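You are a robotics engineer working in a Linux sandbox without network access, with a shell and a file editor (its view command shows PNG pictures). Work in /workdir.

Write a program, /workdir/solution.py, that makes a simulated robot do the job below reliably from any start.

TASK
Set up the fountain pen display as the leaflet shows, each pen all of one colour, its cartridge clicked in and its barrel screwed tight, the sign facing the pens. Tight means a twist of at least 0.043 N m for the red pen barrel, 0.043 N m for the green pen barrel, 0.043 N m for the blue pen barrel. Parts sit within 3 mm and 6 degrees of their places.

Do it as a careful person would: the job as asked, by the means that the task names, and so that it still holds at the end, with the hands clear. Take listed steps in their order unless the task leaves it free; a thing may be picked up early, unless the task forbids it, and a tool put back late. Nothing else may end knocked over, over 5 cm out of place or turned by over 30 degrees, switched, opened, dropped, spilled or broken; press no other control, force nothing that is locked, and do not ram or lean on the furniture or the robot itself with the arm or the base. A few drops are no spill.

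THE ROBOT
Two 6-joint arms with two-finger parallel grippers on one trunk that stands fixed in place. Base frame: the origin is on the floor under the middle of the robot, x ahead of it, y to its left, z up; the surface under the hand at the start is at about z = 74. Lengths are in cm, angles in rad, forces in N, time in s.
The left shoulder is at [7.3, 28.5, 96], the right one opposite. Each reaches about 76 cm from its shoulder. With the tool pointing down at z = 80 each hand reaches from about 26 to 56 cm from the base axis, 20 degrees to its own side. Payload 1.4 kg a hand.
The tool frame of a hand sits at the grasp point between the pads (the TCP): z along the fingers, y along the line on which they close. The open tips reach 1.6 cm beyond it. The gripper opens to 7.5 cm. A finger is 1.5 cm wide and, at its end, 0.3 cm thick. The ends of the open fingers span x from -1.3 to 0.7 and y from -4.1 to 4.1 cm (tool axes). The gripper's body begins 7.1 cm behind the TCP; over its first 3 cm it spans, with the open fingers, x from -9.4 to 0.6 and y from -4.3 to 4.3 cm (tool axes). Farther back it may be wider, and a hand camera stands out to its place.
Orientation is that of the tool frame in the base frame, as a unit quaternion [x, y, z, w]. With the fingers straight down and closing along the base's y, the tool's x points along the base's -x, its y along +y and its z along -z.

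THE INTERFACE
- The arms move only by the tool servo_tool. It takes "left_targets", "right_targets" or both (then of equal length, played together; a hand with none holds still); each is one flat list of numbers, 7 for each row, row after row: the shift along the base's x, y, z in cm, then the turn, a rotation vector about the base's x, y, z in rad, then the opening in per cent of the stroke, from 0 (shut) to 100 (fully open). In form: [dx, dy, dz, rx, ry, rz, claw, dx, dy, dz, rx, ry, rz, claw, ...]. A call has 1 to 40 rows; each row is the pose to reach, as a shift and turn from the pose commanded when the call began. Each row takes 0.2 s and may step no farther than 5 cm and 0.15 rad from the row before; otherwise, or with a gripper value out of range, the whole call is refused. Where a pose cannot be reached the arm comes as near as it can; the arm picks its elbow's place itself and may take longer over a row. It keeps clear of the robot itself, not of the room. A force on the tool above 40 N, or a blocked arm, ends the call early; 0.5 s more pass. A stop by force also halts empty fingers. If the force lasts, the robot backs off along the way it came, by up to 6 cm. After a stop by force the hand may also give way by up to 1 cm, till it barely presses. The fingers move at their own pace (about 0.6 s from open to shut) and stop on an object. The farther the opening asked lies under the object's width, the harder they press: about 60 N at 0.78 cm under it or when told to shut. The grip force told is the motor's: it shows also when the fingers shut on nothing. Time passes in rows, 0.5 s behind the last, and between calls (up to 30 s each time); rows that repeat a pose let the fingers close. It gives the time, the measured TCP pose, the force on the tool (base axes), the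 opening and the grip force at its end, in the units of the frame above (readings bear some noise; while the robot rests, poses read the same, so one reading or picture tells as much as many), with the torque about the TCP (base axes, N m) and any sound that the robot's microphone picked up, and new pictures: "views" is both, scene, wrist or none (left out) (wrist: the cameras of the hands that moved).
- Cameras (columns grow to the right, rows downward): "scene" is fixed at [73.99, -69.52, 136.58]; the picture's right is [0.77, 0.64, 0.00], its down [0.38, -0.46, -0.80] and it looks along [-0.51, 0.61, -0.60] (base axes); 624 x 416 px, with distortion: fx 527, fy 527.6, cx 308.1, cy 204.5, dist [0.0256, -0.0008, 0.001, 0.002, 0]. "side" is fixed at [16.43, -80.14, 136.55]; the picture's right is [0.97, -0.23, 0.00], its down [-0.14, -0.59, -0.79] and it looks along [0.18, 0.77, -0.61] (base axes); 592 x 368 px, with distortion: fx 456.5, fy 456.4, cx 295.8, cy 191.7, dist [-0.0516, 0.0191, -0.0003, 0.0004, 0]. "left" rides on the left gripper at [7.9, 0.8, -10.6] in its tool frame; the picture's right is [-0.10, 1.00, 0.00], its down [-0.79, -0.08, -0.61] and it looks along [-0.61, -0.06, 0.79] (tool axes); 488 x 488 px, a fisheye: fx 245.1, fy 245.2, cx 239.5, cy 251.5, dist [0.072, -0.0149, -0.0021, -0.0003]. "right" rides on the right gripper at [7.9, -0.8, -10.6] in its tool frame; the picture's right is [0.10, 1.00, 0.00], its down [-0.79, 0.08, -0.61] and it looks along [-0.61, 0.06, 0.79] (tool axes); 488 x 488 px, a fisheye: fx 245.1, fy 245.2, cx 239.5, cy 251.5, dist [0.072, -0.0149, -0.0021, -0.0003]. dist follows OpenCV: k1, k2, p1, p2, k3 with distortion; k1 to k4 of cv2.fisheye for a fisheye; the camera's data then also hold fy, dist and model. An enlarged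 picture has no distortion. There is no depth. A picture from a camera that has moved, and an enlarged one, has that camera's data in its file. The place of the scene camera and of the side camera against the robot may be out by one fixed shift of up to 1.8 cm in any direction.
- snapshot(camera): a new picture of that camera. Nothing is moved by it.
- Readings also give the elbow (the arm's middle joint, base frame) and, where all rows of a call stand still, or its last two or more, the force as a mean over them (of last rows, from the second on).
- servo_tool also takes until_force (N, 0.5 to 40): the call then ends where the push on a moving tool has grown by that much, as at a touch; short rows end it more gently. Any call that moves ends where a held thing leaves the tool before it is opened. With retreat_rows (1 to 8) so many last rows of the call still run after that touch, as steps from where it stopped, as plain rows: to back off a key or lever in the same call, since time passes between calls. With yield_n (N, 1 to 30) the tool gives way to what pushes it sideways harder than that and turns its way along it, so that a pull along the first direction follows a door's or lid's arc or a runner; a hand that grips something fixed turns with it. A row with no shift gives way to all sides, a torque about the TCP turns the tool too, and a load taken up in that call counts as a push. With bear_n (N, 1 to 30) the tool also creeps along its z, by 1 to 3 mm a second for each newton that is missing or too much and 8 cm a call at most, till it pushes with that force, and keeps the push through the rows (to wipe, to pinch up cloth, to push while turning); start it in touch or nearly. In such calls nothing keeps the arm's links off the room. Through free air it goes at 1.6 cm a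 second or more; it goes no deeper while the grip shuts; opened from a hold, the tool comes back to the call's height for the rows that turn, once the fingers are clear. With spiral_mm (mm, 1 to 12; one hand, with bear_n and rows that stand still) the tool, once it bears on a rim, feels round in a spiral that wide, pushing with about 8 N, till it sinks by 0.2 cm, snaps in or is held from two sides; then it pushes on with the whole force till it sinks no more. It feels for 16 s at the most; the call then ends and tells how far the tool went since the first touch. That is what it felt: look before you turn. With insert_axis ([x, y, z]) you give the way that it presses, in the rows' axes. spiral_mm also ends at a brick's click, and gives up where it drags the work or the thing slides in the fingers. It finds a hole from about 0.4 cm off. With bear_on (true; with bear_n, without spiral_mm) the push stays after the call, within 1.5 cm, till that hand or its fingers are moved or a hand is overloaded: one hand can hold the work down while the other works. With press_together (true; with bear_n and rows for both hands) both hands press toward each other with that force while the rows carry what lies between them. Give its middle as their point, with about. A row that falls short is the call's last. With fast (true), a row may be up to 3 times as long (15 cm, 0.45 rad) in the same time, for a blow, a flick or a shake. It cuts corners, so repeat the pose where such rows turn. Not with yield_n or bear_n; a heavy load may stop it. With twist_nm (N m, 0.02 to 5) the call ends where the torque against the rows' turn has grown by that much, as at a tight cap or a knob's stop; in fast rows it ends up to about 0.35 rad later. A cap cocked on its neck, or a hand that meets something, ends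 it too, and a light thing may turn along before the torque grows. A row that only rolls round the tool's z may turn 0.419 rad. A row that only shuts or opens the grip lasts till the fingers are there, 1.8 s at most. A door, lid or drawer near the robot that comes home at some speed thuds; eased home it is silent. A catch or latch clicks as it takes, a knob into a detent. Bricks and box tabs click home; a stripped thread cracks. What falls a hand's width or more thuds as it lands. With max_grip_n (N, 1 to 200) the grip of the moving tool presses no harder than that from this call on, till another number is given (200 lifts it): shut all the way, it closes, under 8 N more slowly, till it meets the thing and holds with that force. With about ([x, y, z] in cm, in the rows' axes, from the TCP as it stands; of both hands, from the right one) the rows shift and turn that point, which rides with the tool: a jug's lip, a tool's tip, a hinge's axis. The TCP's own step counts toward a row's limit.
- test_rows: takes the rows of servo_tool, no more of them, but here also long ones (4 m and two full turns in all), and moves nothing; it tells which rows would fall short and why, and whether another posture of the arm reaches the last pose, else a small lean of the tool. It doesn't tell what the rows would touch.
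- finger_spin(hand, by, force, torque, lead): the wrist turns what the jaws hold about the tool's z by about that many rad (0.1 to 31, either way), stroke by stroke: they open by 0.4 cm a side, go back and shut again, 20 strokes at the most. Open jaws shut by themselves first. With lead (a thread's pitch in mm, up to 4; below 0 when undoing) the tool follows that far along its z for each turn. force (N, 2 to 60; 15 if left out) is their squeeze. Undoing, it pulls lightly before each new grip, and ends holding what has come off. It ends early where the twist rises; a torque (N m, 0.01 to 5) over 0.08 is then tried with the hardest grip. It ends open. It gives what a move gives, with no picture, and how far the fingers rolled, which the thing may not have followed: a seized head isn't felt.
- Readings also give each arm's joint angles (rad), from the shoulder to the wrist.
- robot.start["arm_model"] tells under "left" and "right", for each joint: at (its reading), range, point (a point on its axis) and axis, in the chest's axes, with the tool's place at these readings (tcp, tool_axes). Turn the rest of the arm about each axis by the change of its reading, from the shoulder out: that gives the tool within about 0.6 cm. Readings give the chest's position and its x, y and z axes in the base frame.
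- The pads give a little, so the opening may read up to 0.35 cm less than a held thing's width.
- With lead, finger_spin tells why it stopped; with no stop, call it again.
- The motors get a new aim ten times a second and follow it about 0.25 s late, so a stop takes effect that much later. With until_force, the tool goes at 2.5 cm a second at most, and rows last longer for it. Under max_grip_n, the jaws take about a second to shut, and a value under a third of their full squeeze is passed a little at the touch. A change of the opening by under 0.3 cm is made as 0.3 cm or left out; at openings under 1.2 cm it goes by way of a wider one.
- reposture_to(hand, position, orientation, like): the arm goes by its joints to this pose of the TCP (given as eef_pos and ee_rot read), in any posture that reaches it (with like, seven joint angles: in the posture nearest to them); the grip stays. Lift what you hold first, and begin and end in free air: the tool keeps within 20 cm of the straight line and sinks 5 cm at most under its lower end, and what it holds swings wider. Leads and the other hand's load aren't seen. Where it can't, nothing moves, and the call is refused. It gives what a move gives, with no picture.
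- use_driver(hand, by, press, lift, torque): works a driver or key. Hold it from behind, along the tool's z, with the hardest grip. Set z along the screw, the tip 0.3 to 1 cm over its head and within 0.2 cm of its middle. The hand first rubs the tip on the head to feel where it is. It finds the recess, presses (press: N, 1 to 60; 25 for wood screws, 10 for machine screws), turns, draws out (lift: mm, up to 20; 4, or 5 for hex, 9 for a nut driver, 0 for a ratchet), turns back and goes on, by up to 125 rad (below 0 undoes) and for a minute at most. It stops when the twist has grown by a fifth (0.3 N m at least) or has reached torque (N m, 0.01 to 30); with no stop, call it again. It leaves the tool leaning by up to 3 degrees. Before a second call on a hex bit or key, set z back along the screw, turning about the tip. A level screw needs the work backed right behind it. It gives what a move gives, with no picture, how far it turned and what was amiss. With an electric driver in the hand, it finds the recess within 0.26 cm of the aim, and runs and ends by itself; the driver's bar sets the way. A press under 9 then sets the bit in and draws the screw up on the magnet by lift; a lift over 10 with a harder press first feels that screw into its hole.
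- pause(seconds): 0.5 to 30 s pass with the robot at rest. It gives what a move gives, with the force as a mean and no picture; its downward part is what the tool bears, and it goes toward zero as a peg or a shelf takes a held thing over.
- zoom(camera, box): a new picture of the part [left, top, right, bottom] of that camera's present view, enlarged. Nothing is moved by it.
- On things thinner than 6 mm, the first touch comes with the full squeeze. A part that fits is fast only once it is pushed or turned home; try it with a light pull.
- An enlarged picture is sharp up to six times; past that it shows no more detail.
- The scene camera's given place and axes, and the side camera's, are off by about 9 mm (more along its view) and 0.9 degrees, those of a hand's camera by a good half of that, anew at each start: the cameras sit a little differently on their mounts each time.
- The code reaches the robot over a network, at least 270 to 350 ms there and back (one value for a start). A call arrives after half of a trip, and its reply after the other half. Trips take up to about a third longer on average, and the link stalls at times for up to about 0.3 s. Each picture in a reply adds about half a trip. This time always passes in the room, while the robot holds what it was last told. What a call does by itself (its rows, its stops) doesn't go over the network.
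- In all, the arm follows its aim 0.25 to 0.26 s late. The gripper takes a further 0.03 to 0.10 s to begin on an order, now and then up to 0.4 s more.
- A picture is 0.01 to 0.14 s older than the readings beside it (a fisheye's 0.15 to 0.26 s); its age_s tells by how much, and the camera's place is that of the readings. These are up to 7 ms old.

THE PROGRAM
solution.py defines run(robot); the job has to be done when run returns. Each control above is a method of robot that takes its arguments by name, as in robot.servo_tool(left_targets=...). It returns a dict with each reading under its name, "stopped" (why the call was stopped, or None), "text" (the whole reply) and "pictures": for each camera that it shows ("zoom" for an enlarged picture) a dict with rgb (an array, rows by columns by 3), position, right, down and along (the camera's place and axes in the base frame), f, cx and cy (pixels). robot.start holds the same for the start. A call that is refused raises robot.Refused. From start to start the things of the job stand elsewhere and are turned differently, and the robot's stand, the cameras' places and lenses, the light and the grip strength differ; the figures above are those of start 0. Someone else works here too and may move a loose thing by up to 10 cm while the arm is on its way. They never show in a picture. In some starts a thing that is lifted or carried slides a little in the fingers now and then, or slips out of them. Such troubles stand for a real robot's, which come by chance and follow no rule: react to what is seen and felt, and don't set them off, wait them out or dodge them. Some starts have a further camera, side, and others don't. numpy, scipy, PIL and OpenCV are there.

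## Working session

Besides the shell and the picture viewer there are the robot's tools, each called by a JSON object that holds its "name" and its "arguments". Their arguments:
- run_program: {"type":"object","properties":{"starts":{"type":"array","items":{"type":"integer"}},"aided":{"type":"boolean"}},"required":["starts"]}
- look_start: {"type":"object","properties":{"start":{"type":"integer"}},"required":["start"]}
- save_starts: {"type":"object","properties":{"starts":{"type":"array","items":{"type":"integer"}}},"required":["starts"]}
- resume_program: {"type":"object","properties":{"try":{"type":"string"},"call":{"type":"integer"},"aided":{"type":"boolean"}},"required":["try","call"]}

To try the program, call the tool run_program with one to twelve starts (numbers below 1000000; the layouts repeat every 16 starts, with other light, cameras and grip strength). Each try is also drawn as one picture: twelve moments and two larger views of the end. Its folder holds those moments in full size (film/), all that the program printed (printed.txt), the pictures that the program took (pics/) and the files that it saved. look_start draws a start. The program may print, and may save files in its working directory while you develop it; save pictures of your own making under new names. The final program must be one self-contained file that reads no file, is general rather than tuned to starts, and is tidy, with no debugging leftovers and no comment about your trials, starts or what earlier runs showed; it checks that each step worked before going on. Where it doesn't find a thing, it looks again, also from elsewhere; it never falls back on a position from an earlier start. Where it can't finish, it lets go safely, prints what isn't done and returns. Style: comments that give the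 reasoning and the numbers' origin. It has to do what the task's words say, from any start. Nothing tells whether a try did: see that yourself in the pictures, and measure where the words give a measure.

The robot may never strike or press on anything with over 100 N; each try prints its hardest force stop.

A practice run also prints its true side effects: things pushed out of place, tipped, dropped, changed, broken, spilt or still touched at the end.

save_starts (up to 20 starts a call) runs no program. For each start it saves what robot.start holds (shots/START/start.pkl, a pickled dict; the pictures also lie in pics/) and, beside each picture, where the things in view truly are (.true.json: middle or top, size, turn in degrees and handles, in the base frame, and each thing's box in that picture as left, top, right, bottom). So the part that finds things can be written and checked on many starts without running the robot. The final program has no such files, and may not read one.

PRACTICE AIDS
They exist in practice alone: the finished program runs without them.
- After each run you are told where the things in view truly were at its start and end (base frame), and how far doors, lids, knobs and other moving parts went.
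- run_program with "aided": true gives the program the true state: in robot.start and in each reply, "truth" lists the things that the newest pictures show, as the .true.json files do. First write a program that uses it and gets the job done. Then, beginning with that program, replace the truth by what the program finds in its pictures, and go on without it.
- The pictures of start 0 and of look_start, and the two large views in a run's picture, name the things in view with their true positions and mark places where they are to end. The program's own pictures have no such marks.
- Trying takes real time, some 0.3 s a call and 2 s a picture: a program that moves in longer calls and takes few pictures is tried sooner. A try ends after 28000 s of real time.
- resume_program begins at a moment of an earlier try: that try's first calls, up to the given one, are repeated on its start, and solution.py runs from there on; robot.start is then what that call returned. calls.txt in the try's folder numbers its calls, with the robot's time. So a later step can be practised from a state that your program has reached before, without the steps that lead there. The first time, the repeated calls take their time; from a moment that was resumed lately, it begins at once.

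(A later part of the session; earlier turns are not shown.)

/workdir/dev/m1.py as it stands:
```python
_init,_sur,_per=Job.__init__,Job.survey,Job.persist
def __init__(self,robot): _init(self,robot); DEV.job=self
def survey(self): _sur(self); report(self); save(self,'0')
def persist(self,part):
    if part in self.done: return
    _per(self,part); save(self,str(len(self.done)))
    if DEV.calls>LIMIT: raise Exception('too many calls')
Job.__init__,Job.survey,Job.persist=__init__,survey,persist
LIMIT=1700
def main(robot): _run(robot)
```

```bash
cd /workdir && wc -l src/*.py && cat build.sh && cat src/75_look.py
```

```text
   150 src/10_geom.py
    88 src/20_kin.py
   314 src/30_vision.py
    85 src/35_belief.py
   155 src/38_hand.py
   417 src/40_things.py
   240 src/50_arm.py
   307 src/60_world.py
   342 src/70_plan.py
   252 src/75_look.py
   396 src/80_skills.py
   178 src/85_job.py
  2924 total
#!/bin/bash
# ./build.sh            -> final program;  ./build.sh dev/m1.py -> with hooks and that main
cd /workdir; cat src/*.py > solution.py
[ -n "$1" ] && cat dev/hooks.py $1 >> solution.py
python -c "import ast;ast.parse(open('solution.py').read())" && wc -l solution.py


# ----------------------------------------------------------------------------------------------
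# Getting about and finding things.
# ----------------------------------------------------------------------------------------------


class Lookout:
    def __init__(self, robot):
        self.world = World(robot)
        self.planner, self.colours_known = Planner(self.world), False

    def way(self, arm, angles):
        stops = self.planner.route(arm, angles)
        return np.vstack([arm.sweep(a, b) for a, b in zip(stops, stops[1:])])

    def travel(self, arm, angles):
        arm.follow(self.way(arm, angles))
        # The arm sags by a centimetre at most. More means that the robot counts its rows from elsewhere.
        if norm((arm.pose() - arm.chain.fk(angles))[:3, 3]) > 1.7:
            arm.take_stock()
            arm.follow(arm.sweep(arm.angles(), angles))

    @staticmethod
    def parking(arm):
        """Out to its own side, where it hides little and is out of the other arm's way."""
        side = np.sign(arm.chain.base[1, 3])
        return arm.solve(placed(aimed(0.9 * side, 0), (23, 50 * side, 99)))[0]

    def parked(self, arm):
        return np.abs(self.parking(arm) - arm.angles()).max() < 0.15

    def park(self, arm):
        if not self.parked(arm):
            self.travel(arm, self.parking(arm))

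    def nearest_arms(self, point):
        return sorted(self.world.arms, key=lambda arm: norm(arm.chain.base[:3, 3] - point))

    def go_and_see(self, arm, point, **options):
        """Point the hand's camera at a place. False if the arm cannot."""
        self.park(self.world.other(arm))
        angles = self.planner.viewpoint(arm, point, **options)
        if angles is not None:
            self.travel(arm, angles)
        return angles is not None

    def look(self, eye, things, points=None, margin=1.0):
        """Take an enlarged picture and learn from it. Tells for each thing whether it was seen."""
        world = self.world
        view = world.picture(eye, things[-1].corners() if points is None else points, margin)
        if eye in world.arms:
            world.see_fingers(eye, view)
        for block in world.blocks():
            if block not in things:
                world.observe(eye, view, block, 0.8, widen=False)
        return [world.observe(eye, view, thing) for thing in things]

    def seen_anyhow(self, part):
        """Whether a hand still feels a part, or a fixed camera sees it and none misses it."""
        if part.parent in self.world.arms and part.parent.gap > 0.15:
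            return True
        seen = [self.look(eye, [part], margin=3.0)[0] for eye in self.world.fixed]
        return True in seen and False not in seen

    def sees(self, part):
        """Whether a part is where it is believed to be."""
        for arm in self.nearest_arms(part.middle()):
            if self.go_and_see(arm, part.middle(), ignore=[part], distance=18):
                if isinstance(part.parent, Thing):
                    self.recognise(arm, self.world.picture(arm), part.parent.block())
                seen = self.look(arm, [part], margin=4)[0]
                if seen:
                    return True
                if seen is False:
                    break
        return self.seen_anyhow(part)

    def stands(self, part):
        """Whether a part that was taken from a holder stands in its seat after all, or still in the holder."""
        world, last = self.world, (part.parent, part.node.value)
        if part.home is None:
            return False
        for parent, T in ((part.base, part.seat), part.home):
            world.put(part, parent, T, variances(0.04, 0.04, 0.3, 0.02, 0.02, 0.03))
            if self.sees(part):
                return True
        world.put(part, *last, variances(1, 1, 1, 0.2, 0.2, 0.2))
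        return False

    def spot(self, eye, view, thing):
        """Search a whole picture for a thing, and make sure of it in an enlarged one.
        A rod may have fallen on a block."""
        world = self.world
        for block in [None] + (world.blocks() if isinstance(thing, Rod) else []):
            for x, y, yaw, _ in world.candidates(eye, view, thing, 2, block):
                T = shift(z=top_of(block) - TABLE) @ thing.resting(x, y, yaw)
                corners = np.vstack([apply(T @ local, box_corners(low, high)) for local, low, high in thing.boxes])
                if world.locate(eye, world.picture(eye, corners, 3.0), thing, block):
                    return True
        return False

    def find(self, things):
        """Find things anywhere on the table: from the fixed cameras, then with the hands'.
        What is not found is left unknown."""
        world, missing = self.world, [thing for thing in things if thing.patches]
        last = [(*thing.middle()[:2], TABLE) for thing in things if thing.known]
        for thing in things:
            thing.known = False

        def search(eye):
            view = world.picture(eye)
            for thing in list(missing):
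                if self.spot(eye, view, thing):
                    missing.remove(thing)
                    self.furnish(thing)
            return not missing

        for arm in world.arms:
            self.park(arm)
        if any(search(eye) for eye in world.fixed):
            return
        # What they cannot see lies behind something, so the hands look down from all over.
        places = np.array(last + [(x, y, TABLE) for x in (58, 36) for y in (24, 42, 6, -12, -30, -45)])
        for place in sorted(places, key=lambda place: min([norm(place - point) for point in last], default=0)):
            arm = self.nearest_arms(place)[0]
            if self.go_and_see(arm, place, distance=24, lowest=90, steep=True) and search(arm):
                return

    def furnish(self, holder):
        """What stands in a holder is known as soon as the holder is."""
        world = self.world
        if holder is world.nib_holder and not world.sign.known:
            world.sign.home = holder, holder.SIGN
            world.put(world.sign, *world.sign.home, variances(0.05, 0.05, 0.03, 0.03, 0.005, 0.005))
        if holder is world.barrel_holder and not world.barrels["red"].known:
            self.set_out(world.barrels, COLOURS)
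            self.set_out(world.cartridges, COLOURS)

    def set_out(self, parts, order):
        holder = self.world.barrel_holder
        for colour, x in zip(order, holder.PLACES):
            part = parts[colour]
            part.home = holder, shift(x, *part.in_holder)
            self.world.put(part, *part.home, variances(0.03, 0.03, 0.02, 0.012, 0.012, 0.1))

    def read_colours(self, eye):
        """Which way round the barrel holder stands, and which colour where in it. False if the
        picture leaves a doubt."""
        world, holder = self.world, self.world.barrel_holder
        view = world.picture(eye, np.vstack([holder.corners(), holder.middle() + 9 * EZ]))
        if not world.observe(eye, view, holder):
            return False
        for _ in range(2):
            clear = all([self.vote(eye, view, parts) for parts in (world.barrels, world.cartridges)])
            fits = [world.fit(eye, view, rod, False) for rod in (*world.barrels.values(), *world.cartridges.values())]
            if clear and sum(fit.agree > 0.6 for fit in fits) >= 4:
                return True
            world.turn_round(holder)
        return False

    def vote(self, eye, view, parts):
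        """Set a row of rods out by the shades at their places. Tells whether those are clear."""
        world, holder, rod, votes = self.world, self.world.barrel_holder, parts["red"], []
        for x in holder.PLACES:
            points = np.add((x, *rod.in_holder), np.outer(np.linspace(0.35, 0.7, 8) * rod.length, EZ))
            shades = view.shades(view.pixels(apply(inv(eye.camera()) @ holder.pose(), points)), world.table_colour[eye])
            votes.append({colour: int(np.sum(shades == SHADES.index(colour))) for colour in COLOURS})
        tally = sorted((sum(vote[colour] for vote, colour in zip(votes, order)), order)
                       for order in itertools.permutations(COLOURS))
        self.set_out(parts, tally[-1][1])
        return tally[-1][0] >= tally[-2][0] + 5

    def recognise(self, eye, view, block):
        """Learn from a known block how a camera stands, however far out that is."""
        world = self.world
        if world.observe(eye, view, block, 0.85, widen=False):
            return True
        fit = world.search(eye, view, block, 0.8)
        if fit is None:
            return False
        if world.surprise(eye, block, fit) > 6 and eye in world.arms:
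            if self.track(block):
                return self.recognise(eye, view, block)
            eye.unsettle(0.7)
        if world.surprise(eye, block, fit) > 6:
            return False
        world.learn(eye, block, fit)
        return True

    def track(self, block):
        """The blocks are loose. If a fixed camera misses one, it is found anew; tells whether it had moved."""
        world, before = self.world, block.pose()
        for eye in world.fixed:
            if world.observe(eye, world.picture(eye, block.corners(), 3), block, 0.7):
                break
            if self.spot(eye, world.picture(eye), block):
                break
        # The barrel holder's plate looks the same either way round.
        if block is world.barrel_holder and block.pose()[:3, 0] @ before[:3, 0] < 0:
            world.turn_round(block)
        return norm(gap_between(before, block.pose()) * (1, 1, 1, 0, 0, 10)) > 1

    def calibrate(self, arm):
        """The joints read some degrees wrong. Views of the blocks from four sides tell by how much."""
        world, sides = self.world, []
        holders = sorted((world.nib_holder, world.barrel_holder), key=lambda h: norm(h.middle() - arm.chain.base[:3, 3]))
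        for turn in range(8):
            target = holders[0] if turn in (1, 2, 5) else world.stand
            if not self.go_and_see(arm, target.middle(), ignore=[target], distance=26 + 2 * turn % 6, unlike=sides,
                                   lowest=93, bent=len(sides) < 3):
                continue
            view = world.picture(arm)
            world.see_fingers(arm, view)
            if self.recognise(arm, view, target):
                for block in (world.stand, *holders):
                    if block is not target:
                        world.observe(arm, view, block, 0.85, widen=False)
                self.look(arm, [target])
                if target is world.barrel_holder and not self.colours_known:
                    self.colours_known = self.read_colours(arm)
                sides.append(unit(target.middle() - arm.camera()[:3, 3]))
            if len(sides) == 4:
                return
        if not sides:
            raise Trouble(f"the {arm.name} hand's camera does not find the stand")

    def survey(self):
        world = self.world
        for arm in world.arms:
            world.see_fingers(arm, arm.lens)
        # Till all is found, the hands keep above the tallest part and short of the leaflet.
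        self.planner.unexplored = [(HERE, (60, -70, TABLE), (90, 70, 101)), (HERE, (14, -70, TABLE), (90, 70, 85))]
        blocks = [world.stand, world.barrel_holder, world.nib_holder]
        self.find(blocks + [world.leaflet])
        for block in blocks:
            if not block.known:
                raise Trouble(f"cannot find the {block.name}")
        if world.leaflet.known:
            del self.planner.unexplored[0]
        for eye in world.fixed:
            self.recognise(eye, world.picture(eye, world.stand.corners(), 5), world.stand)
        self.colours_known = any(self.read_colours(eye) for eye in world.fixed)
        for arm in world.arms:
            self.calibrate(arm)
        for arm in self.nearest_arms(world.barrel_holder.middle()) * 2:
            if not self.colours_known and self.go_and_see(arm, world.barrel_holder.middle(), ignore=world.things):
                self.colours_known = self.read_colours(arm)
        if not self.colours_known:
            raise Trouble("cannot tell the colours in the barrel holder")
        self.find([world.bottle, *world.nibs.values()])
        self.planner.unexplored.pop()
```

```bash
cd /workdir && cat src/85_job.py
```

```text
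# ----------------------------------------------------------------------------------------------
# The job, in the leaflet's order: nib units, cartridges, barrels, then the sign and the ink.
# ----------------------------------------------------------------------------------------------


class Job(Hands):
    def __init__(self, robot):
        super().__init__(robot)
        self.done = []

    def stages(self):
        """The far pens come first, so that no hand has to reach over a finished one."""
        world = self.world
        colours = sorted(COLOURS, key=lambda colour: -min(
            norm(world.nibs[colour].seats()[0][:3, 3] - arm.chain.base[:3, 3]) for arm in world.arms))
        stages = [[parts[colour] for colour in colours] for parts in (world.nibs, world.cartridges, world.barrels)]
        # A nib unit that is hard to get at waits till the others are out of the way.
        stages[0].sort(key=lambda nib: not nib.known or self.planner.hardship(nib) > HARD)
        return stages + [[world.sign], [world.bottle]]

    def inspect(self, arm, part, height=0.0):
        """See that a part sits in its place, `height` over its seat.

        One camera cannot tell a shift along its line of sight. But in the mouth of its seat a part
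        has next to no room sideways, which leaves only its height to be judged.
        """
        world, seat = self.world, part.seat @ shift(z=height) @ spin(2, 2 * math.pi * part.turned / part.fold)
        world.put(part, part.base, seat, carried(shift(z=-part.close_fit), variances(0.04, 0.04, 0.4, 0.025, 0.025, 0.03)))
        if isinstance(part, Sign):
            self.look_from_afar(part)
        self.sight(arm, part, True)
        off, lean = part.offset(), lean_of(inv(part.place()) @ part.pose())
        raised = part.base.offset()[2] if isinstance(part.base, Nib) else 0
        if norm(off[:2]) > 0.3 or off[2] + raised > height + 0.2 or lean > 5.5 * DEG:
            raise Trouble(f"the {part.name} does not sit right")
        world.put(part, part.base, seat, variances(0.02, 0.02, 0.02, 0.01, 0.01, 0.03))

    def press_in(self, arm, part):
        self.push_home(arm, part)
        self.world.attach(part, part.base)
        self.let_go(arm)
        self.rise(arm, part)
        self.inspect(arm, part)
        # One that has twice taken more than its catch can need had snapped in unheard.
        if isinstance(part, Cartridge) and not part.clicked and part.pressed < 2:
            raise Trouble(f"the {part.name} does not click in")

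    def install(self, part):
        """Take a part on from wherever it has got to."""
        if not part.known:
            raise OutOfReach(f"cannot find the {part.name}")
        if part.lies() or not (isinstance(part, Rod) and part.parent is part.base and norm(part.offset()) < part.entry + 0.5):
            arm = self.fetch(part)
            self.set_in(arm, part)
            self.press_in(arm, part)
        elif not (isinstance(part, Barrel) and part.offset()[2] < 0.3):
            # It is not lifted again, as it may already hold on to what it stands in.
            plan = self.planner.fetching(part)
            if plan is None:
                raise OutOfReach(f"no hand can get at the {part.name}")
            arm, _, grip, _ = plan
            self.reach_for(*plan)
            self.shut_on(arm, part, grip)
            self.settle(arm, part)
            self.press_in(arm, part)
        if isinstance(part, Barrel):
            self.inspect(self.screw(part), part, -part.THREAD)

    def back_off(self, arm):
        """Get a hand out of whatever it was at, opening it first if it holds nothing."""
        arm.read(self.world.robot.pause(seconds=0.5))
        if arm.held is not None and (arm.gap < 0.15 or arm.held.parent is not arm):
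            if arm.held.parent is arm:
                self.world.attach(arm.held, None)
            arm.held = None
        # Lifted, a cartridge or barrel that has gone in would take the nib unit along.
        if isinstance(arm.held, Tube) and arm.held.sunk():
            self.world.attach(arm.held, arm.held.base)
            arm.held = None
        if arm.held is None and arm.opening == 0:
            arm.grip(arm.gap + 1.2)
        # What it seemed to sag may have been a push from something in its way.
        here, arm.sag = arm.pose(), np.zeros(6)
        up, back = shift(z=5) @ here, here @ shift(z=-5)
        ways = [up, back] if here[2, 3] < TABLE + 18 and self.world.other(arm).held is None else [back, shift(z=3) @ back]
        for goal in ways + [shift(z=2.5) @ here @ shift(z=-2.5), up, shift(x=3) @ up]:
            if arm.solve(goal)[1] > 0 and arm.can_follow(arm.line(goal)):
                return arm.move(goal, 0.5)

    def free_hands(self, keep=None):
        """Draw both hands back, and put down what they hold except `keep`."""
        for arm in sorted(self.world.arms, key=lambda arm: arm.held is not None):
            if not self.parked(arm):
                self.back_off(arm)
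        for arm in self.world.arms:
            if arm.held not in (None, keep):
                self.lay_down(arm)

    def recover(self, part, attempt):
        """After a trouble: free the hands, and find out anew where the blocks and the part are."""
        world = self.world
        # A fresh grip may help, but a cartridge that is put down may roll, and the sign would fall flat.
        regrip = attempt == {Nib: 2, Barrel: 3, Bottle: 3, Cartridge: 4}.get(type(part))
        self.free_hands(None if regrip else part)
        for block in world.blocks():
            self.track(block)
        if attempt == 3:
            for arm in world.arms:
                arm.unsettle(0.5)
                self.calibrate(arm)
        if part.parent in world.arms:
            self.check_hold(part.parent)
        else:
            # A part that no search has found may still be where it was last seen.
            part.known = part.middle()[2] > TABLE + 0.1
            if not (part.known and self.sees(part) or self.stands(part)):
                self.find([part])

    def try_to(self, step, *arguments):
        """Do a step. Returns the trouble that it ran into, if any."""
        try:
            step(*arguments)
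        except (Trouble, self.world.robot.Refused) as trouble:
            print(f"Trouble: {trouble}.")
            return trouble
        return None

    def persist(self, part):
        """Install a part, unless it is done or what must go in before it is not."""
        if part in self.done or not set(self.planner.bases(part)[1:]) <= {self.world.stand, *self.done}:
            return
        for attempt in range(7):
            trouble = attempt and self.try_to(self.recover, part, attempt) or self.try_to(self.install, part)
            if trouble is None:
                self.done.append(part)
            if trouble is None or attempt and isinstance(trouble, OutOfReach):
                break
        self.planner.tried.clear()
        if trouble is not None:
            self.try_to(self.free_hands)

    def review(self):
        """See once more that nothing has been knocked out of its place since, and mend it if so."""
        world = self.world
        self.track(world.stand)
        for part in (*world.barrels.values(), world.sign, world.bottle):
            if part in self.done and not (self.seen_anyhow(part) or self.sees(part)):
                self.done.remove(part)
                self.find([part])
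                self.persist(part)

    def work(self):
        world = self.world
        if all(self.try_to(self.survey) for _ in range(3)):
            return
        for stage in self.stages():
            # A part may get free, or in reach, once the others of its stage are out of the way.
            for part in stage * 2:
                self.persist(part)
            for part in stage:
                # Only the sign itself can be left to bar the way to a nib unit.
                if isinstance(part, Nib) and part not in self.done and norm(part.middle() - world.sign.middle()) < 16:
                    self.persist(world.sign)
                    self.persist(part)
        self.try_to(self.review)


def run(robot):
    job = Job(robot)
    job.work()
    for arm in job.world.arms:
        if arm.held is not None:
            job.try_to(job.lay_down, arm)
        job.try_to(job.park, arm)
    left = [thing.name for thing in job.world.things if isinstance(thing, Part) and thing not in job.done]
    print("Not done: " + ", ".join(left) + "." if left else "The display is set up.")
```

```bash
cd /workdir && cat src/80_skills.py
```

```text
# ----------------------------------------------------------------------------------------------
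# Picking parts up, passing them from hand to hand, and setting them in place.
# ----------------------------------------------------------------------------------------------


class Hands(Lookout):
    def close_in(self, arm, goal, back, look, within):
        """Bring the tool to goal(), which shifts as look() improves the belief."""
        for attempt in range(4):
            target = goal()
            arm.come_down(target, back)
            if attempt and (arm.pose() - target)[:3, 3] @ unit(back) > 1.1:
                raise Trouble(f"something is in the way of the {arm.name} hand")
            look()
            miss = goal()[:3, 3] - arm.pose()[:3, 3]
            along = miss @ unit(back)
            if norm(miss - along * unit(back)) < within and abs(along) < 0.3:
                return
        if norm(miss) > 0.6:
            raise Trouble(f"the {arm.name} hand does not get to where it aims")

    def insist_on(self, arm, part, wide=False):
        """Look at a part with the hand's camera, first with the block that it stands in if `wide`.
        It must not be missing."""
        block = [part.parent] if wide and isinstance(part.parent, Thing) else []
        if self.look(arm, block + [part], margin=7.0 if block else 2.0)[-1] is False and not self.seen_anyhow(part):
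            raise Trouble(f"the {part.name} is not where it was")

    def shut_on(self, arm, part, grip):
        """Grip a part, and take it to lie between the pads."""
        arm.grip(0, 15 if grip.makeshift else part.squeeze)
        # Held askew by its slot, the sign keeps the fingers apart till it is lifted.
        spare = 1.0 if grip.makeshift else max(0.3, grip.span - 0.1) if isinstance(part, Sign) else 0.3
        if not -0.4 < arm.gap - grip.width < spare:
            raise Trouble(f"the {arm.name} hand shut to {arm.gap:.2f} cm on the {part.name}")
        T = inv(arm.pose()) @ part.pose()
        T = about(PAD, pose(swing(T[:3, :3] @ part.face(T[1, :3], grip.width), EY))) @ T
        T[1, 3] = 0
        arm.held, roll = part, 0.1 if part.lies() else 0.02
        self.world.put(part, arm, T, np.zeros((6, 6)))
        self.world.belief.loosen(part.node, part.play(0.12) + variances(0, 0, 0, 0, 0, roll))

    def let_go(self, arm, spare=1.4):
        arm.held = None
        arm.grip(arm.gap + spare)

    def reach_for(self, arm, part, grip, opening):
        """Bring the open fingers down round a part. Returns how far up they are free of it again."""
        def goal(height):
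            return shift(z=height) @ self.planner.open_pose(part, grip, opening)

        self.park(self.world.other(arm))
        arm.opening, planned = opening, goal(0)
        over = part.corners()[:, 2].max() + 0.4 + lowest_tip(planned, opening, -EZ)
        self.travel(arm, arm.solve(goal(over + 3.5))[0])
        self.insist_on(arm, part, wide=True)
        if (part.parent is None and norm((goal(0) - planned)[:3, 3]) > 0.25
                and np.isinf(self.planner.rate_picks(arm, part, [grip], opening)[0])):
            raise Trouble(f"seen from near, the {part.name} needs another grip")
        self.planner.tried.append((arm, planned))
        self.close_in(arm, lambda: goal(over), 1.6 * EZ, lambda: self.insist_on(arm, part), (opening - grip.span) / 6)
        if part.lies():
            # The table sets the depth: the fingertips rest on it with about a newton.
            arm.move(shift(z=-0.4) @ part.grip_frame() @ grip.entry, 0.4, free=False)
        else:
            arm.move(goal(0), 0.5)
        return over

    def pick(self, arm, part, grip, opening):
        """Pick a part up from where it rests."""
        over = self.reach_for(arm, part, grip, opening)
        self.shut_on(arm, part, grip)
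        arm.move(shift(z=over + 2.5) @ arm.pose(), 0.5)
        self.check_hold(arm)

    def rise(self, arm, part):
        """Take the open fingers up off a part."""
        here = arm.pose()
        height = part.corners()[:, 2].max() + 1.5 + lowest_tip(here, arm.gap, -EZ)
        # Stretched out, the arm may be able to rise only as it draws back.
        goals = [shift(*-back * unit(here[:2, 2]), height) @ here for back in (0, 1.5, 3)]
        arm.move(goals[0] if arm.solve(goals[0])[1] > 0 else max(goals, key=lambda goal: arm.solve(goal)[1]), 0.5)

    def check_hold(self, arm):
        """See how a part lies in the hand, as it may have slid."""
        part = arm.held
        if arm.gap < 0.15:
            raise Trouble(f"the {part.name} has slipped out of the hand")
        self.world.belief.loosen(part.node, part.play(0.05))
        self.insist_on(arm, part)
        if isinstance(part, Sign):
            self.look_from_afar(part)

    def look_from_afar(self, sign):
        """A hand's camera sees the sign edge on, which leaves much to the fixed cameras."""
        for eye in self.world.fixed:
            self.look(eye, [sign], margin=3.0)

    def hand_over(self, giver, part, wanted):
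        """Pass a part to the other hand, in a grip of the `wanted` kinds. False if the hands find no way to meet."""
        taker, planner = self.world.other(giver), self.planner
        meetings = planner.meetings(part.node.value, giver.gap, part, wanted)
        self.park(taker)
        for angles, grip in itertools.islice(planner.handovers(giver, part, part.node.value, giver.gap, meetings), 0, 120, 15):
            def goal(back):
                return part.pose() @ grip.T @ shift(z=-back)

            self.travel(giver, angles)
            planner.tried.append((giver, giver.pose()))
            self.check_hold(giver)
            taker.opening = grip.width + 1.4
            over = 0.4 + lowest_tip(grip.T, 0, -EZ) + part.boxes[-1][2][2]
            close, room = taker.solve(np.array([goal(back) for back in np.linspace(over + 4, -0.5, 4)]))
            # The part may have been seen to lie otherwise than was planned.
            if room.min() > 0 and planner.clearance(taker, close, taker.opening, planner.obstacles(), None, True).min() > 1:
                way = self.way(taker, close[0])
                if taker.can_follow(np.vstack([way, close])):
                    break
        else:
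            return False
        taker.follow(way)
        self.check_hold(giver)
        self.insist_on(taker, part)
        self.close_in(taker, lambda: goal(over), -1.6 * goal(0)[:3, 2], lambda: self.insist_on(taker, part), 0.15)
        self.close_in(taker, lambda: goal(0), -(over + 0.6) * goal(0)[:3, 2], lambda: self.insist_on(taker, part), 0.12)
        self.shut_on(taker, part, grip)
        self.let_go(giver, 1.0)
        giver.move(giver.pose() @ shift(z=-5), 0.5)
        self.check_hold(taker)
        return True

    def lay_down(self, arm):
        """Put what a hand holds on a free part of the table."""
        part = arm.held
        self.park(self.world.other(arm))
        self.travel(arm, arm.solve(shift(z=4) @ self.planner.free_place(arm, part))[0])
        self.check_hold(arm)
        arm.move(shift(z=TABLE - 0.3 - part.corners()[:, 2].min()) @ arm.pose(), 0.4, free=False)
        self.let_go(arm)
        self.world.attach(part, None)
        self.rise(arm, part)
        if not (part.rest and self.sees(part)):
            self.find([part])

    def shove(self, arm, block, start, way):
        """Push a block aside with the shut fingers. The arm is soft, so it pushes the harder the more it lags."""
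        def goal(distance, height=0.0):
            return shift(*(RUN_UP + distance) * way + height * EZ) @ block.pose() @ before

        before, force, gone = inv(block.pose()) @ start, 0.0, -RUN_UP
        self.park(self.world.other(arm))
        self.planner.tried.append((arm, start))
        arm.opening = 0
        self.travel(arm, arm.solve(goal(gone, 6))[0])
        if self.look(arm, [block])[0] is False and self.track(block):
            raise Trouble(f"the {block.name} is not where it was")
        arm.move(goal(gone), 0.5)
        if (arm.pose() - goal(gone))[2, 3] > 1.1:
            raise Trouble(f"something is in the way of the {arm.name} hand")
        block.shoved = True
        while gone < SHOVE - 0.25 and force < 15:
            aim = min(gone + 0.9, SHOVE)
            arm.push_along(np.array([goal(distance) for distance in np.linspace(gone, aim, 5)[1:]]), force * way,
                           apply(arm.pose(), TIP * EZ))
            gone = (arm.pose() - goal(0))[:3, 3] @ way
            force = max(force + 1.2 * (aim - gone), 0)
        arm.move(goal(gone - 1.5), 0.4, free=False)
        arm.move(goal(gone - 1.5, 6), 0.5)
        self.world.put(block, None, shift(*max(gone, 0) * way) @ block.pose(), block.doubt(HERE, 0.6, 0.08))
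        self.park(arm)
        self.track(block)

    def fetch(self, part):
        """Get a part into a hand that can set it in place. Returns that arm."""
        world, planner = self.world, self.planner
        for _ in range(5):
            if part.parent not in world.arms:
                plan = planner.shoving(part) if part.known and part.lies() else None
                if plan is not None:
                    self.shove(*plan)
                plan = planner.fetching(part) if part.known else None
                if plan is None:
                    raise OutOfReach(f"no hand can get at the {part.name}")
                self.pick(*plan)
                if plan[2].makeshift:
                    self.lay_down(part.parent)
                    continue
            arm = part.parent
            if part.held_by_end() and planner.best_seat(arm, part) is not None:
                return arm
            if not (self.hand_over(arm, part, planner.placings(world.other(arm), part))
                    or self.hand_over(arm, part, {grip.kind: grip.cost for grip in part.passing_grips})):
                if isinstance(part, Sign):  # lying flat, it could not be picked up again
                    break
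                self.lay_down(arm)
        raise Trouble(f"no hand gets a good hold of the {part.name}")

    def sight(self, arm, part, wide):
        """See a held part and its seat together."""
        world = self.world
        things = [world.stand] + [thing for thing in self.planner.bases(part)[1:] if thing is not world.stand] + [part]
        points = np.vstack([part.corners(), apply(part.place(), part.entry * EZ)])
        seen = self.look(arm, things, points, 6.0 if wide else 2.0)
        if seen[0] is False:
            raise Trouble("the stand is not where it was")
        if seen[-1] is False and not self.seen_anyhow(part):
            raise Trouble(f"the {part.name} is not where it was")
        if wide:
            for eye in world.fixed:
                self.look(eye, things, points, 4.0)

    def set_in(self, arm, part):
        """Lower a held part into its seat, as far as it goes lightly."""
        self.park(self.world.other(arm))
        if not part.turn_for(self.planner.best_seat(arm, part)):
            raise Trouble(f"the {arm.name} hand cannot set the {part.name} in place")
        self.planner.tried.append((arm, part.tool_over(0)))
        self.travel(arm, arm.solve(part.tool_over(part.clear + 2.5))[0])
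        self.check_hold(arm)
        self.sight(arm, part, True)
        if isinstance(part, Rod):
            part.clicked, part.turns_made = False, 0.0
            self.land(arm, part)
            self.settle(arm, part)
        else:
            self.slide_in(arm, part)

    def land(self, arm, rod):
        """Bring a rod down on the rim of its close fit, or with luck into that."""
        self.close_in(arm, lambda: rod.tool_over(rod.clear + 0.5), 1.5 * EZ, lambda: self.sight(arm, rod, True), 0.12)
        if isinstance(rod, Barrel):
            # With the cartridge inside it there is no room to swerve.
            arm.move(rod.tool_over(rod.clear - 0.9), 0.3, free=False)
            if rod.offset()[2] > rod.clear - 0.4:
                raise Trouble(f"the {rod.name} rests on the cartridge")
            arm.move(rod.tool_over(rod.entry - 0.2), 0.3, free=False)
            return
        if rod.clear > rod.entry:
            self.close_in(arm, lambda: rod.tool_over(rod.entry + 0.4), 1.3 * EZ, lambda: self.sight(arm, rod, False), 0.08)
        # Held up by the rim, a tilted hand slides off sideways, so it is aimed only just under it.
        arm.come_down(rod.tool_over(rod.entry - 0.2), 1.4 * EZ, free=False)

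    def probe(self, arm, rod):
        """Press lightly, and see whether a rod has gone in past the rim."""
        arm.press([1, 2, 3, 3], rod.pose()[:3, 3])
        self.world.belief.loosen(rod.node, rod.play(0.04))
        self.sight(arm, rod, True)
        if abs(rod.offset()[2] - rod.entry) < 0.25:
            self.world.touch(rod, rod.entry - 0.03)
        return rod.sunk()

    def settle(self, arm, rod):
        """A rod's chamfer catches from about a millimetre off, which is as well as the arm can aim.
        So it is worked about on the rim, under two newtons, till it drops in."""
        aim = np.zeros(2)
        for attempt in itertools.count():
            if self.probe(arm, rod):
                return
            off = rod.offset()
            if attempt == 7 or norm(off[:2]) > 0.7 or off[2] > rod.entry + 0.5:
                raise Trouble(f"the {rod.name} does not go into its place")
            if isinstance(rod, Barrel):
                self.scrub(arm, rod, attempt)
            elif isinstance(rod, Cartridge) and attempt % 2:
                self.land(arm, rod)
            elif not (isinstance(rod, Nib) and attempt % 2 and self.wriggle(arm, rod)):
                # Where the last aim has left it shows how far the hand falls beside its aim.
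                aim = np.clip(aim - 0.6 * off[:2], -0.4, 0.4)
                self.stir(arm, rod, aim, off)

    @staticmethod
    def stir(arm, rod, aim, off):
        """Three turns of a spiral that starts on the side where the rod stands and ends at the aim."""
        part = np.linspace(0, 1, 31)[1:]
        angle, radius = 6 * math.pi * part + math.atan2(off[1], off[0]), 0.28 * np.minimum(4 * part, 4 * (1 - part) / 3)
        arm.push_along(np.array([shift(*aim + r * np.array([math.cos(a), math.sin(a)])) @ rod.tool_over(off[2])
                                 for a, r in zip(angle, radius)]), -2 * EZ, rod.pose()[:3, 3])

    @staticmethod
    def scrub(arm, barrel, attempt):
        """The cartridge inside a barrel keeps it within 2 mm of the middle. Pushed to and fro against
        that, each time along another line, it passes over the middle."""
        part, T = np.linspace(0, 1, 37)[1:], barrel.tool_over(barrel.offset()[2])
        angle = 2.1 * np.floor(2.999 * part) + 0.5 * attempt
        ways = np.sin(6 * math.pi * part)[:, None] * np.c_[np.cos(angle), np.sin(angle), np.zeros(len(part))]
        arm.push_along(np.array([shift(*0.3 * way) @ T for way in ways]), 1.5 * ways - 2 * EZ, barrel.pose()[:3, 3])

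    def wriggle(self, arm, nib):
        """A hexagon has five degrees of play. On the rim it is turned to and fro till it drops, in
        steps so short that it is not wrenched once it has. Tells whether it seems to have."""
        start, point, last = arm.pose(), nib.pose()[:3, 3], 0
        arm.grip(0, 25)
        for angle in (7, 14, 21, 7, -7, -14, -21, -7):
            poses = about(point, spin(2, np.linspace(last, angle, 5)[1:] * DEG)) @ start
            if np.isfinite(self.planner.rate(arm, poses, arm.gap, 0.1, self.planner.bases(nib))).all():
                arm.push_along(poses, -2.5 * EZ, point)
                last = angle
                if nib.offset()[2] < nib.entry - 0.3:
                    return True
        return False

    def slide_in(self, arm, part):
        """A square part has half a millimetre of play and no chamfer. So it leans, dips one corner
        well inside the hole, slides that against the two walls, and is stood up along them."""
        def goal(way, height, inset, leans):
            corner = np.r_[way * part.boxes[0][2][:2], 0]
            lean = spin(2, way[0] * way[1] * leans[2]) @ spin(0, -way[1] * leans[0]) @ spin(1, way[0] * leans[1])
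            return part.place() @ shift(*-way * inset, height) @ about(corner, lean) @ inv(part.node.value)

        def cost(way):
            T = goal(way, part.entry - 0.5, part.inset, part.leans)
            return self.planner.rate(arm, T[None], arm.gap, 2, self.planner.bases(part))[0]

        ways = sorted(map(np.array, itertools.product((-1, 1), repeat=2)), key=cost)
        for way in ([way for way in ways if cost(way) <= cost(ways[0]) + 1.5] * 4)[:4]:
            def hover():
                return goal(way, part.entry + 0.5, part.inset, part.leans)

            self.close_in(arm, hover, 1.5 * EZ, lambda: self.sight(arm, part, True), 0.12)
            arm.come_down(goal(way, part.entry - 0.25, part.inset, part.leans), 1.4 * EZ, free=False)
            # Each stage: rows, depth, what is left of the inset (x, y) and of the leans, force (x, y, down).
            stages = np.array([(0, 0.25, 1, 1, 1, 1, 1, 0, 0, 0), (3, 0.3, 1, 1, 1, 1, 1, 0, 0, 1.5),
                               (7, 0.5, 1, 0, 1, 1, 0, 0, 2.5, 1.5), (6, 0.6, 0, 0, 0.6, 1, 0, 3, 2, 1.5),
                               (7, part.entry, 0, 0, 0.2, 0, 0, 2, 1, 3), (5, part.entry, 0, 0, 0, 0, 0, 0, 0, 4)])
            rows, place = np.cumsum(stages[:, 0]), part.place()
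            steps = np.column_stack([np.interp(np.arange(1, rows[-1] + 1), rows, column) for column in stages.T[1:]])
            arm.push_along(np.array([goal(way, part.entry - s[0], s[1:3] * part.inset, s[3:6] * part.leans) for s in steps]),
                           steps[:, 6:] * np.r_[way, -1] @ place[:3, :3].T, place[:3, 3])
            arm.press([3, 1, 0], place[:3, 3])
            self.world.belief.loosen(part.node, part.play(0.15))
            self.sight(arm, part, True)
            foot = rectangle(0, 0, 0, *part.boxes[0][2][:2])
            misses = apply(inv(part.place()) @ part.pose(), foot) - foot
            if np.linalg.norm(misses, axis=1).max() < 0.6:
                return
            arm.move(shift(z=part.entry + 1 - min(misses[:, 2].min(), 0)) @ arm.pose(), 0.4)
            self.check_hold(arm)
        raise Trouble(f"the {part.name} does not go into its place")

    def push_home(self, arm, part):
        """Press a part down in its seat: a cartridge ever harder till it snaps in (at 5 to 25 N)."""
        point, force, around = part.pose()[:3, 3], 5, self.planner.obstacles(self.planner.bases(part))
        arm.press([3, 4, force, force], point)
        # The wrist bends under the push, which must not bring the hand down on anything.
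        while (isinstance(part, Cartridge) and not part.clicked and force < 30
               and self.planner.clearance(arm, arm.angles()[None], arm.gap, around)[0] > 0.2):
            force += 2.5
            arm.press([force - 1, force], point)
            part.pressed += force >= 30
        arm.press(np.r_[np.arange(force, 0, -3.0), 0, 0], point)

    def screw(self, barrel):
        """Screw a barrel tight in strokes about its axis, as few places let a hand stand upright.
        Returns the arm that did it."""
        nib = barrel.base

        def axis():
            return barrel.seats()[0] @ shift(z=-barrel.THREAD / 2)

        def sweep(a, b, step):
            part = np.linspace(0, 1, 4 + int(abs(b - a) / (step * DEG)))[1:]
            return axis() @ spin(2, a + (b - a) * (0.5 * part + 0.25 * (1 - np.cos(math.pi * part)))) @ grip.T

        def heading():
            return last + wrap(yaw_of(inv(axis()) @ arm.pose() @ inv(grip.T)) - last - 2) + 2

        arc = self.planner.arc(barrel, axis())
        if arc is None:
            raise Trouble(f"no hand can turn the {barrel.name}")
        arm, grip, first, last = arc
        self.world.put(barrel, nib, inv(nib.pose()) @ axis(), barrel.play(0.1))
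        self.reach_for(arm, barrel, Grip(spin(2, first) @ grip.T, grip.width, 0), grip.width + 1.4)
        # The stop lies at nearly twice the 0.043 N m asked for. The joints' friction can set it off too,
        # so it counts only at the thread's end, and must come in two strokes running. Under 20 N
        # the pads slip at about 0.14 N m, well before the nib unit is wrenched round in its socket.
        stops, barrel.turns_made = 0, min(barrel.turns_made, 2.9)
        while stops < 2 or barrel.turns_made < 3.1:
            if barrel.turns_made > 6:
                raise Trouble(f"the {barrel.name} does not get tight")
            if arm.opening == 0:
                arm.grip(grip.width + 1.4)
                arm.follow(arm.solve(sweep(heading(), first, 6))[0])
            arm.grip(0, 20 if barrel.turns_made < 3.7 else 28)
            if abs(arm.gap - grip.width) > 0.3:
                raise Trouble(f"the {barrel.name} is not between the fingers")
            stop = {"twist_nm": 0.08} if barrel.turns_made + (first - last) / (2 * math.pi) > 2.8 else {}
            arm.push_along(sweep(first, last, 5), -2 * EZ, axis()[:3, 3], **stop)
            stops = stops + 1 if arm.reply["stopped"] else 0
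            barrel.turns_made += max((first - heading()) / (2 * math.pi), 0.02)
        # The nib unit has been turned to the end of its five degrees of play, and is eased off that.
        arm.follow(arm.solve(sweep(heading(), heading() + 5 * DEG, 2))[0], free=False)
        self.let_go(arm)
        self.rise(arm, barrel)
        return arm
```

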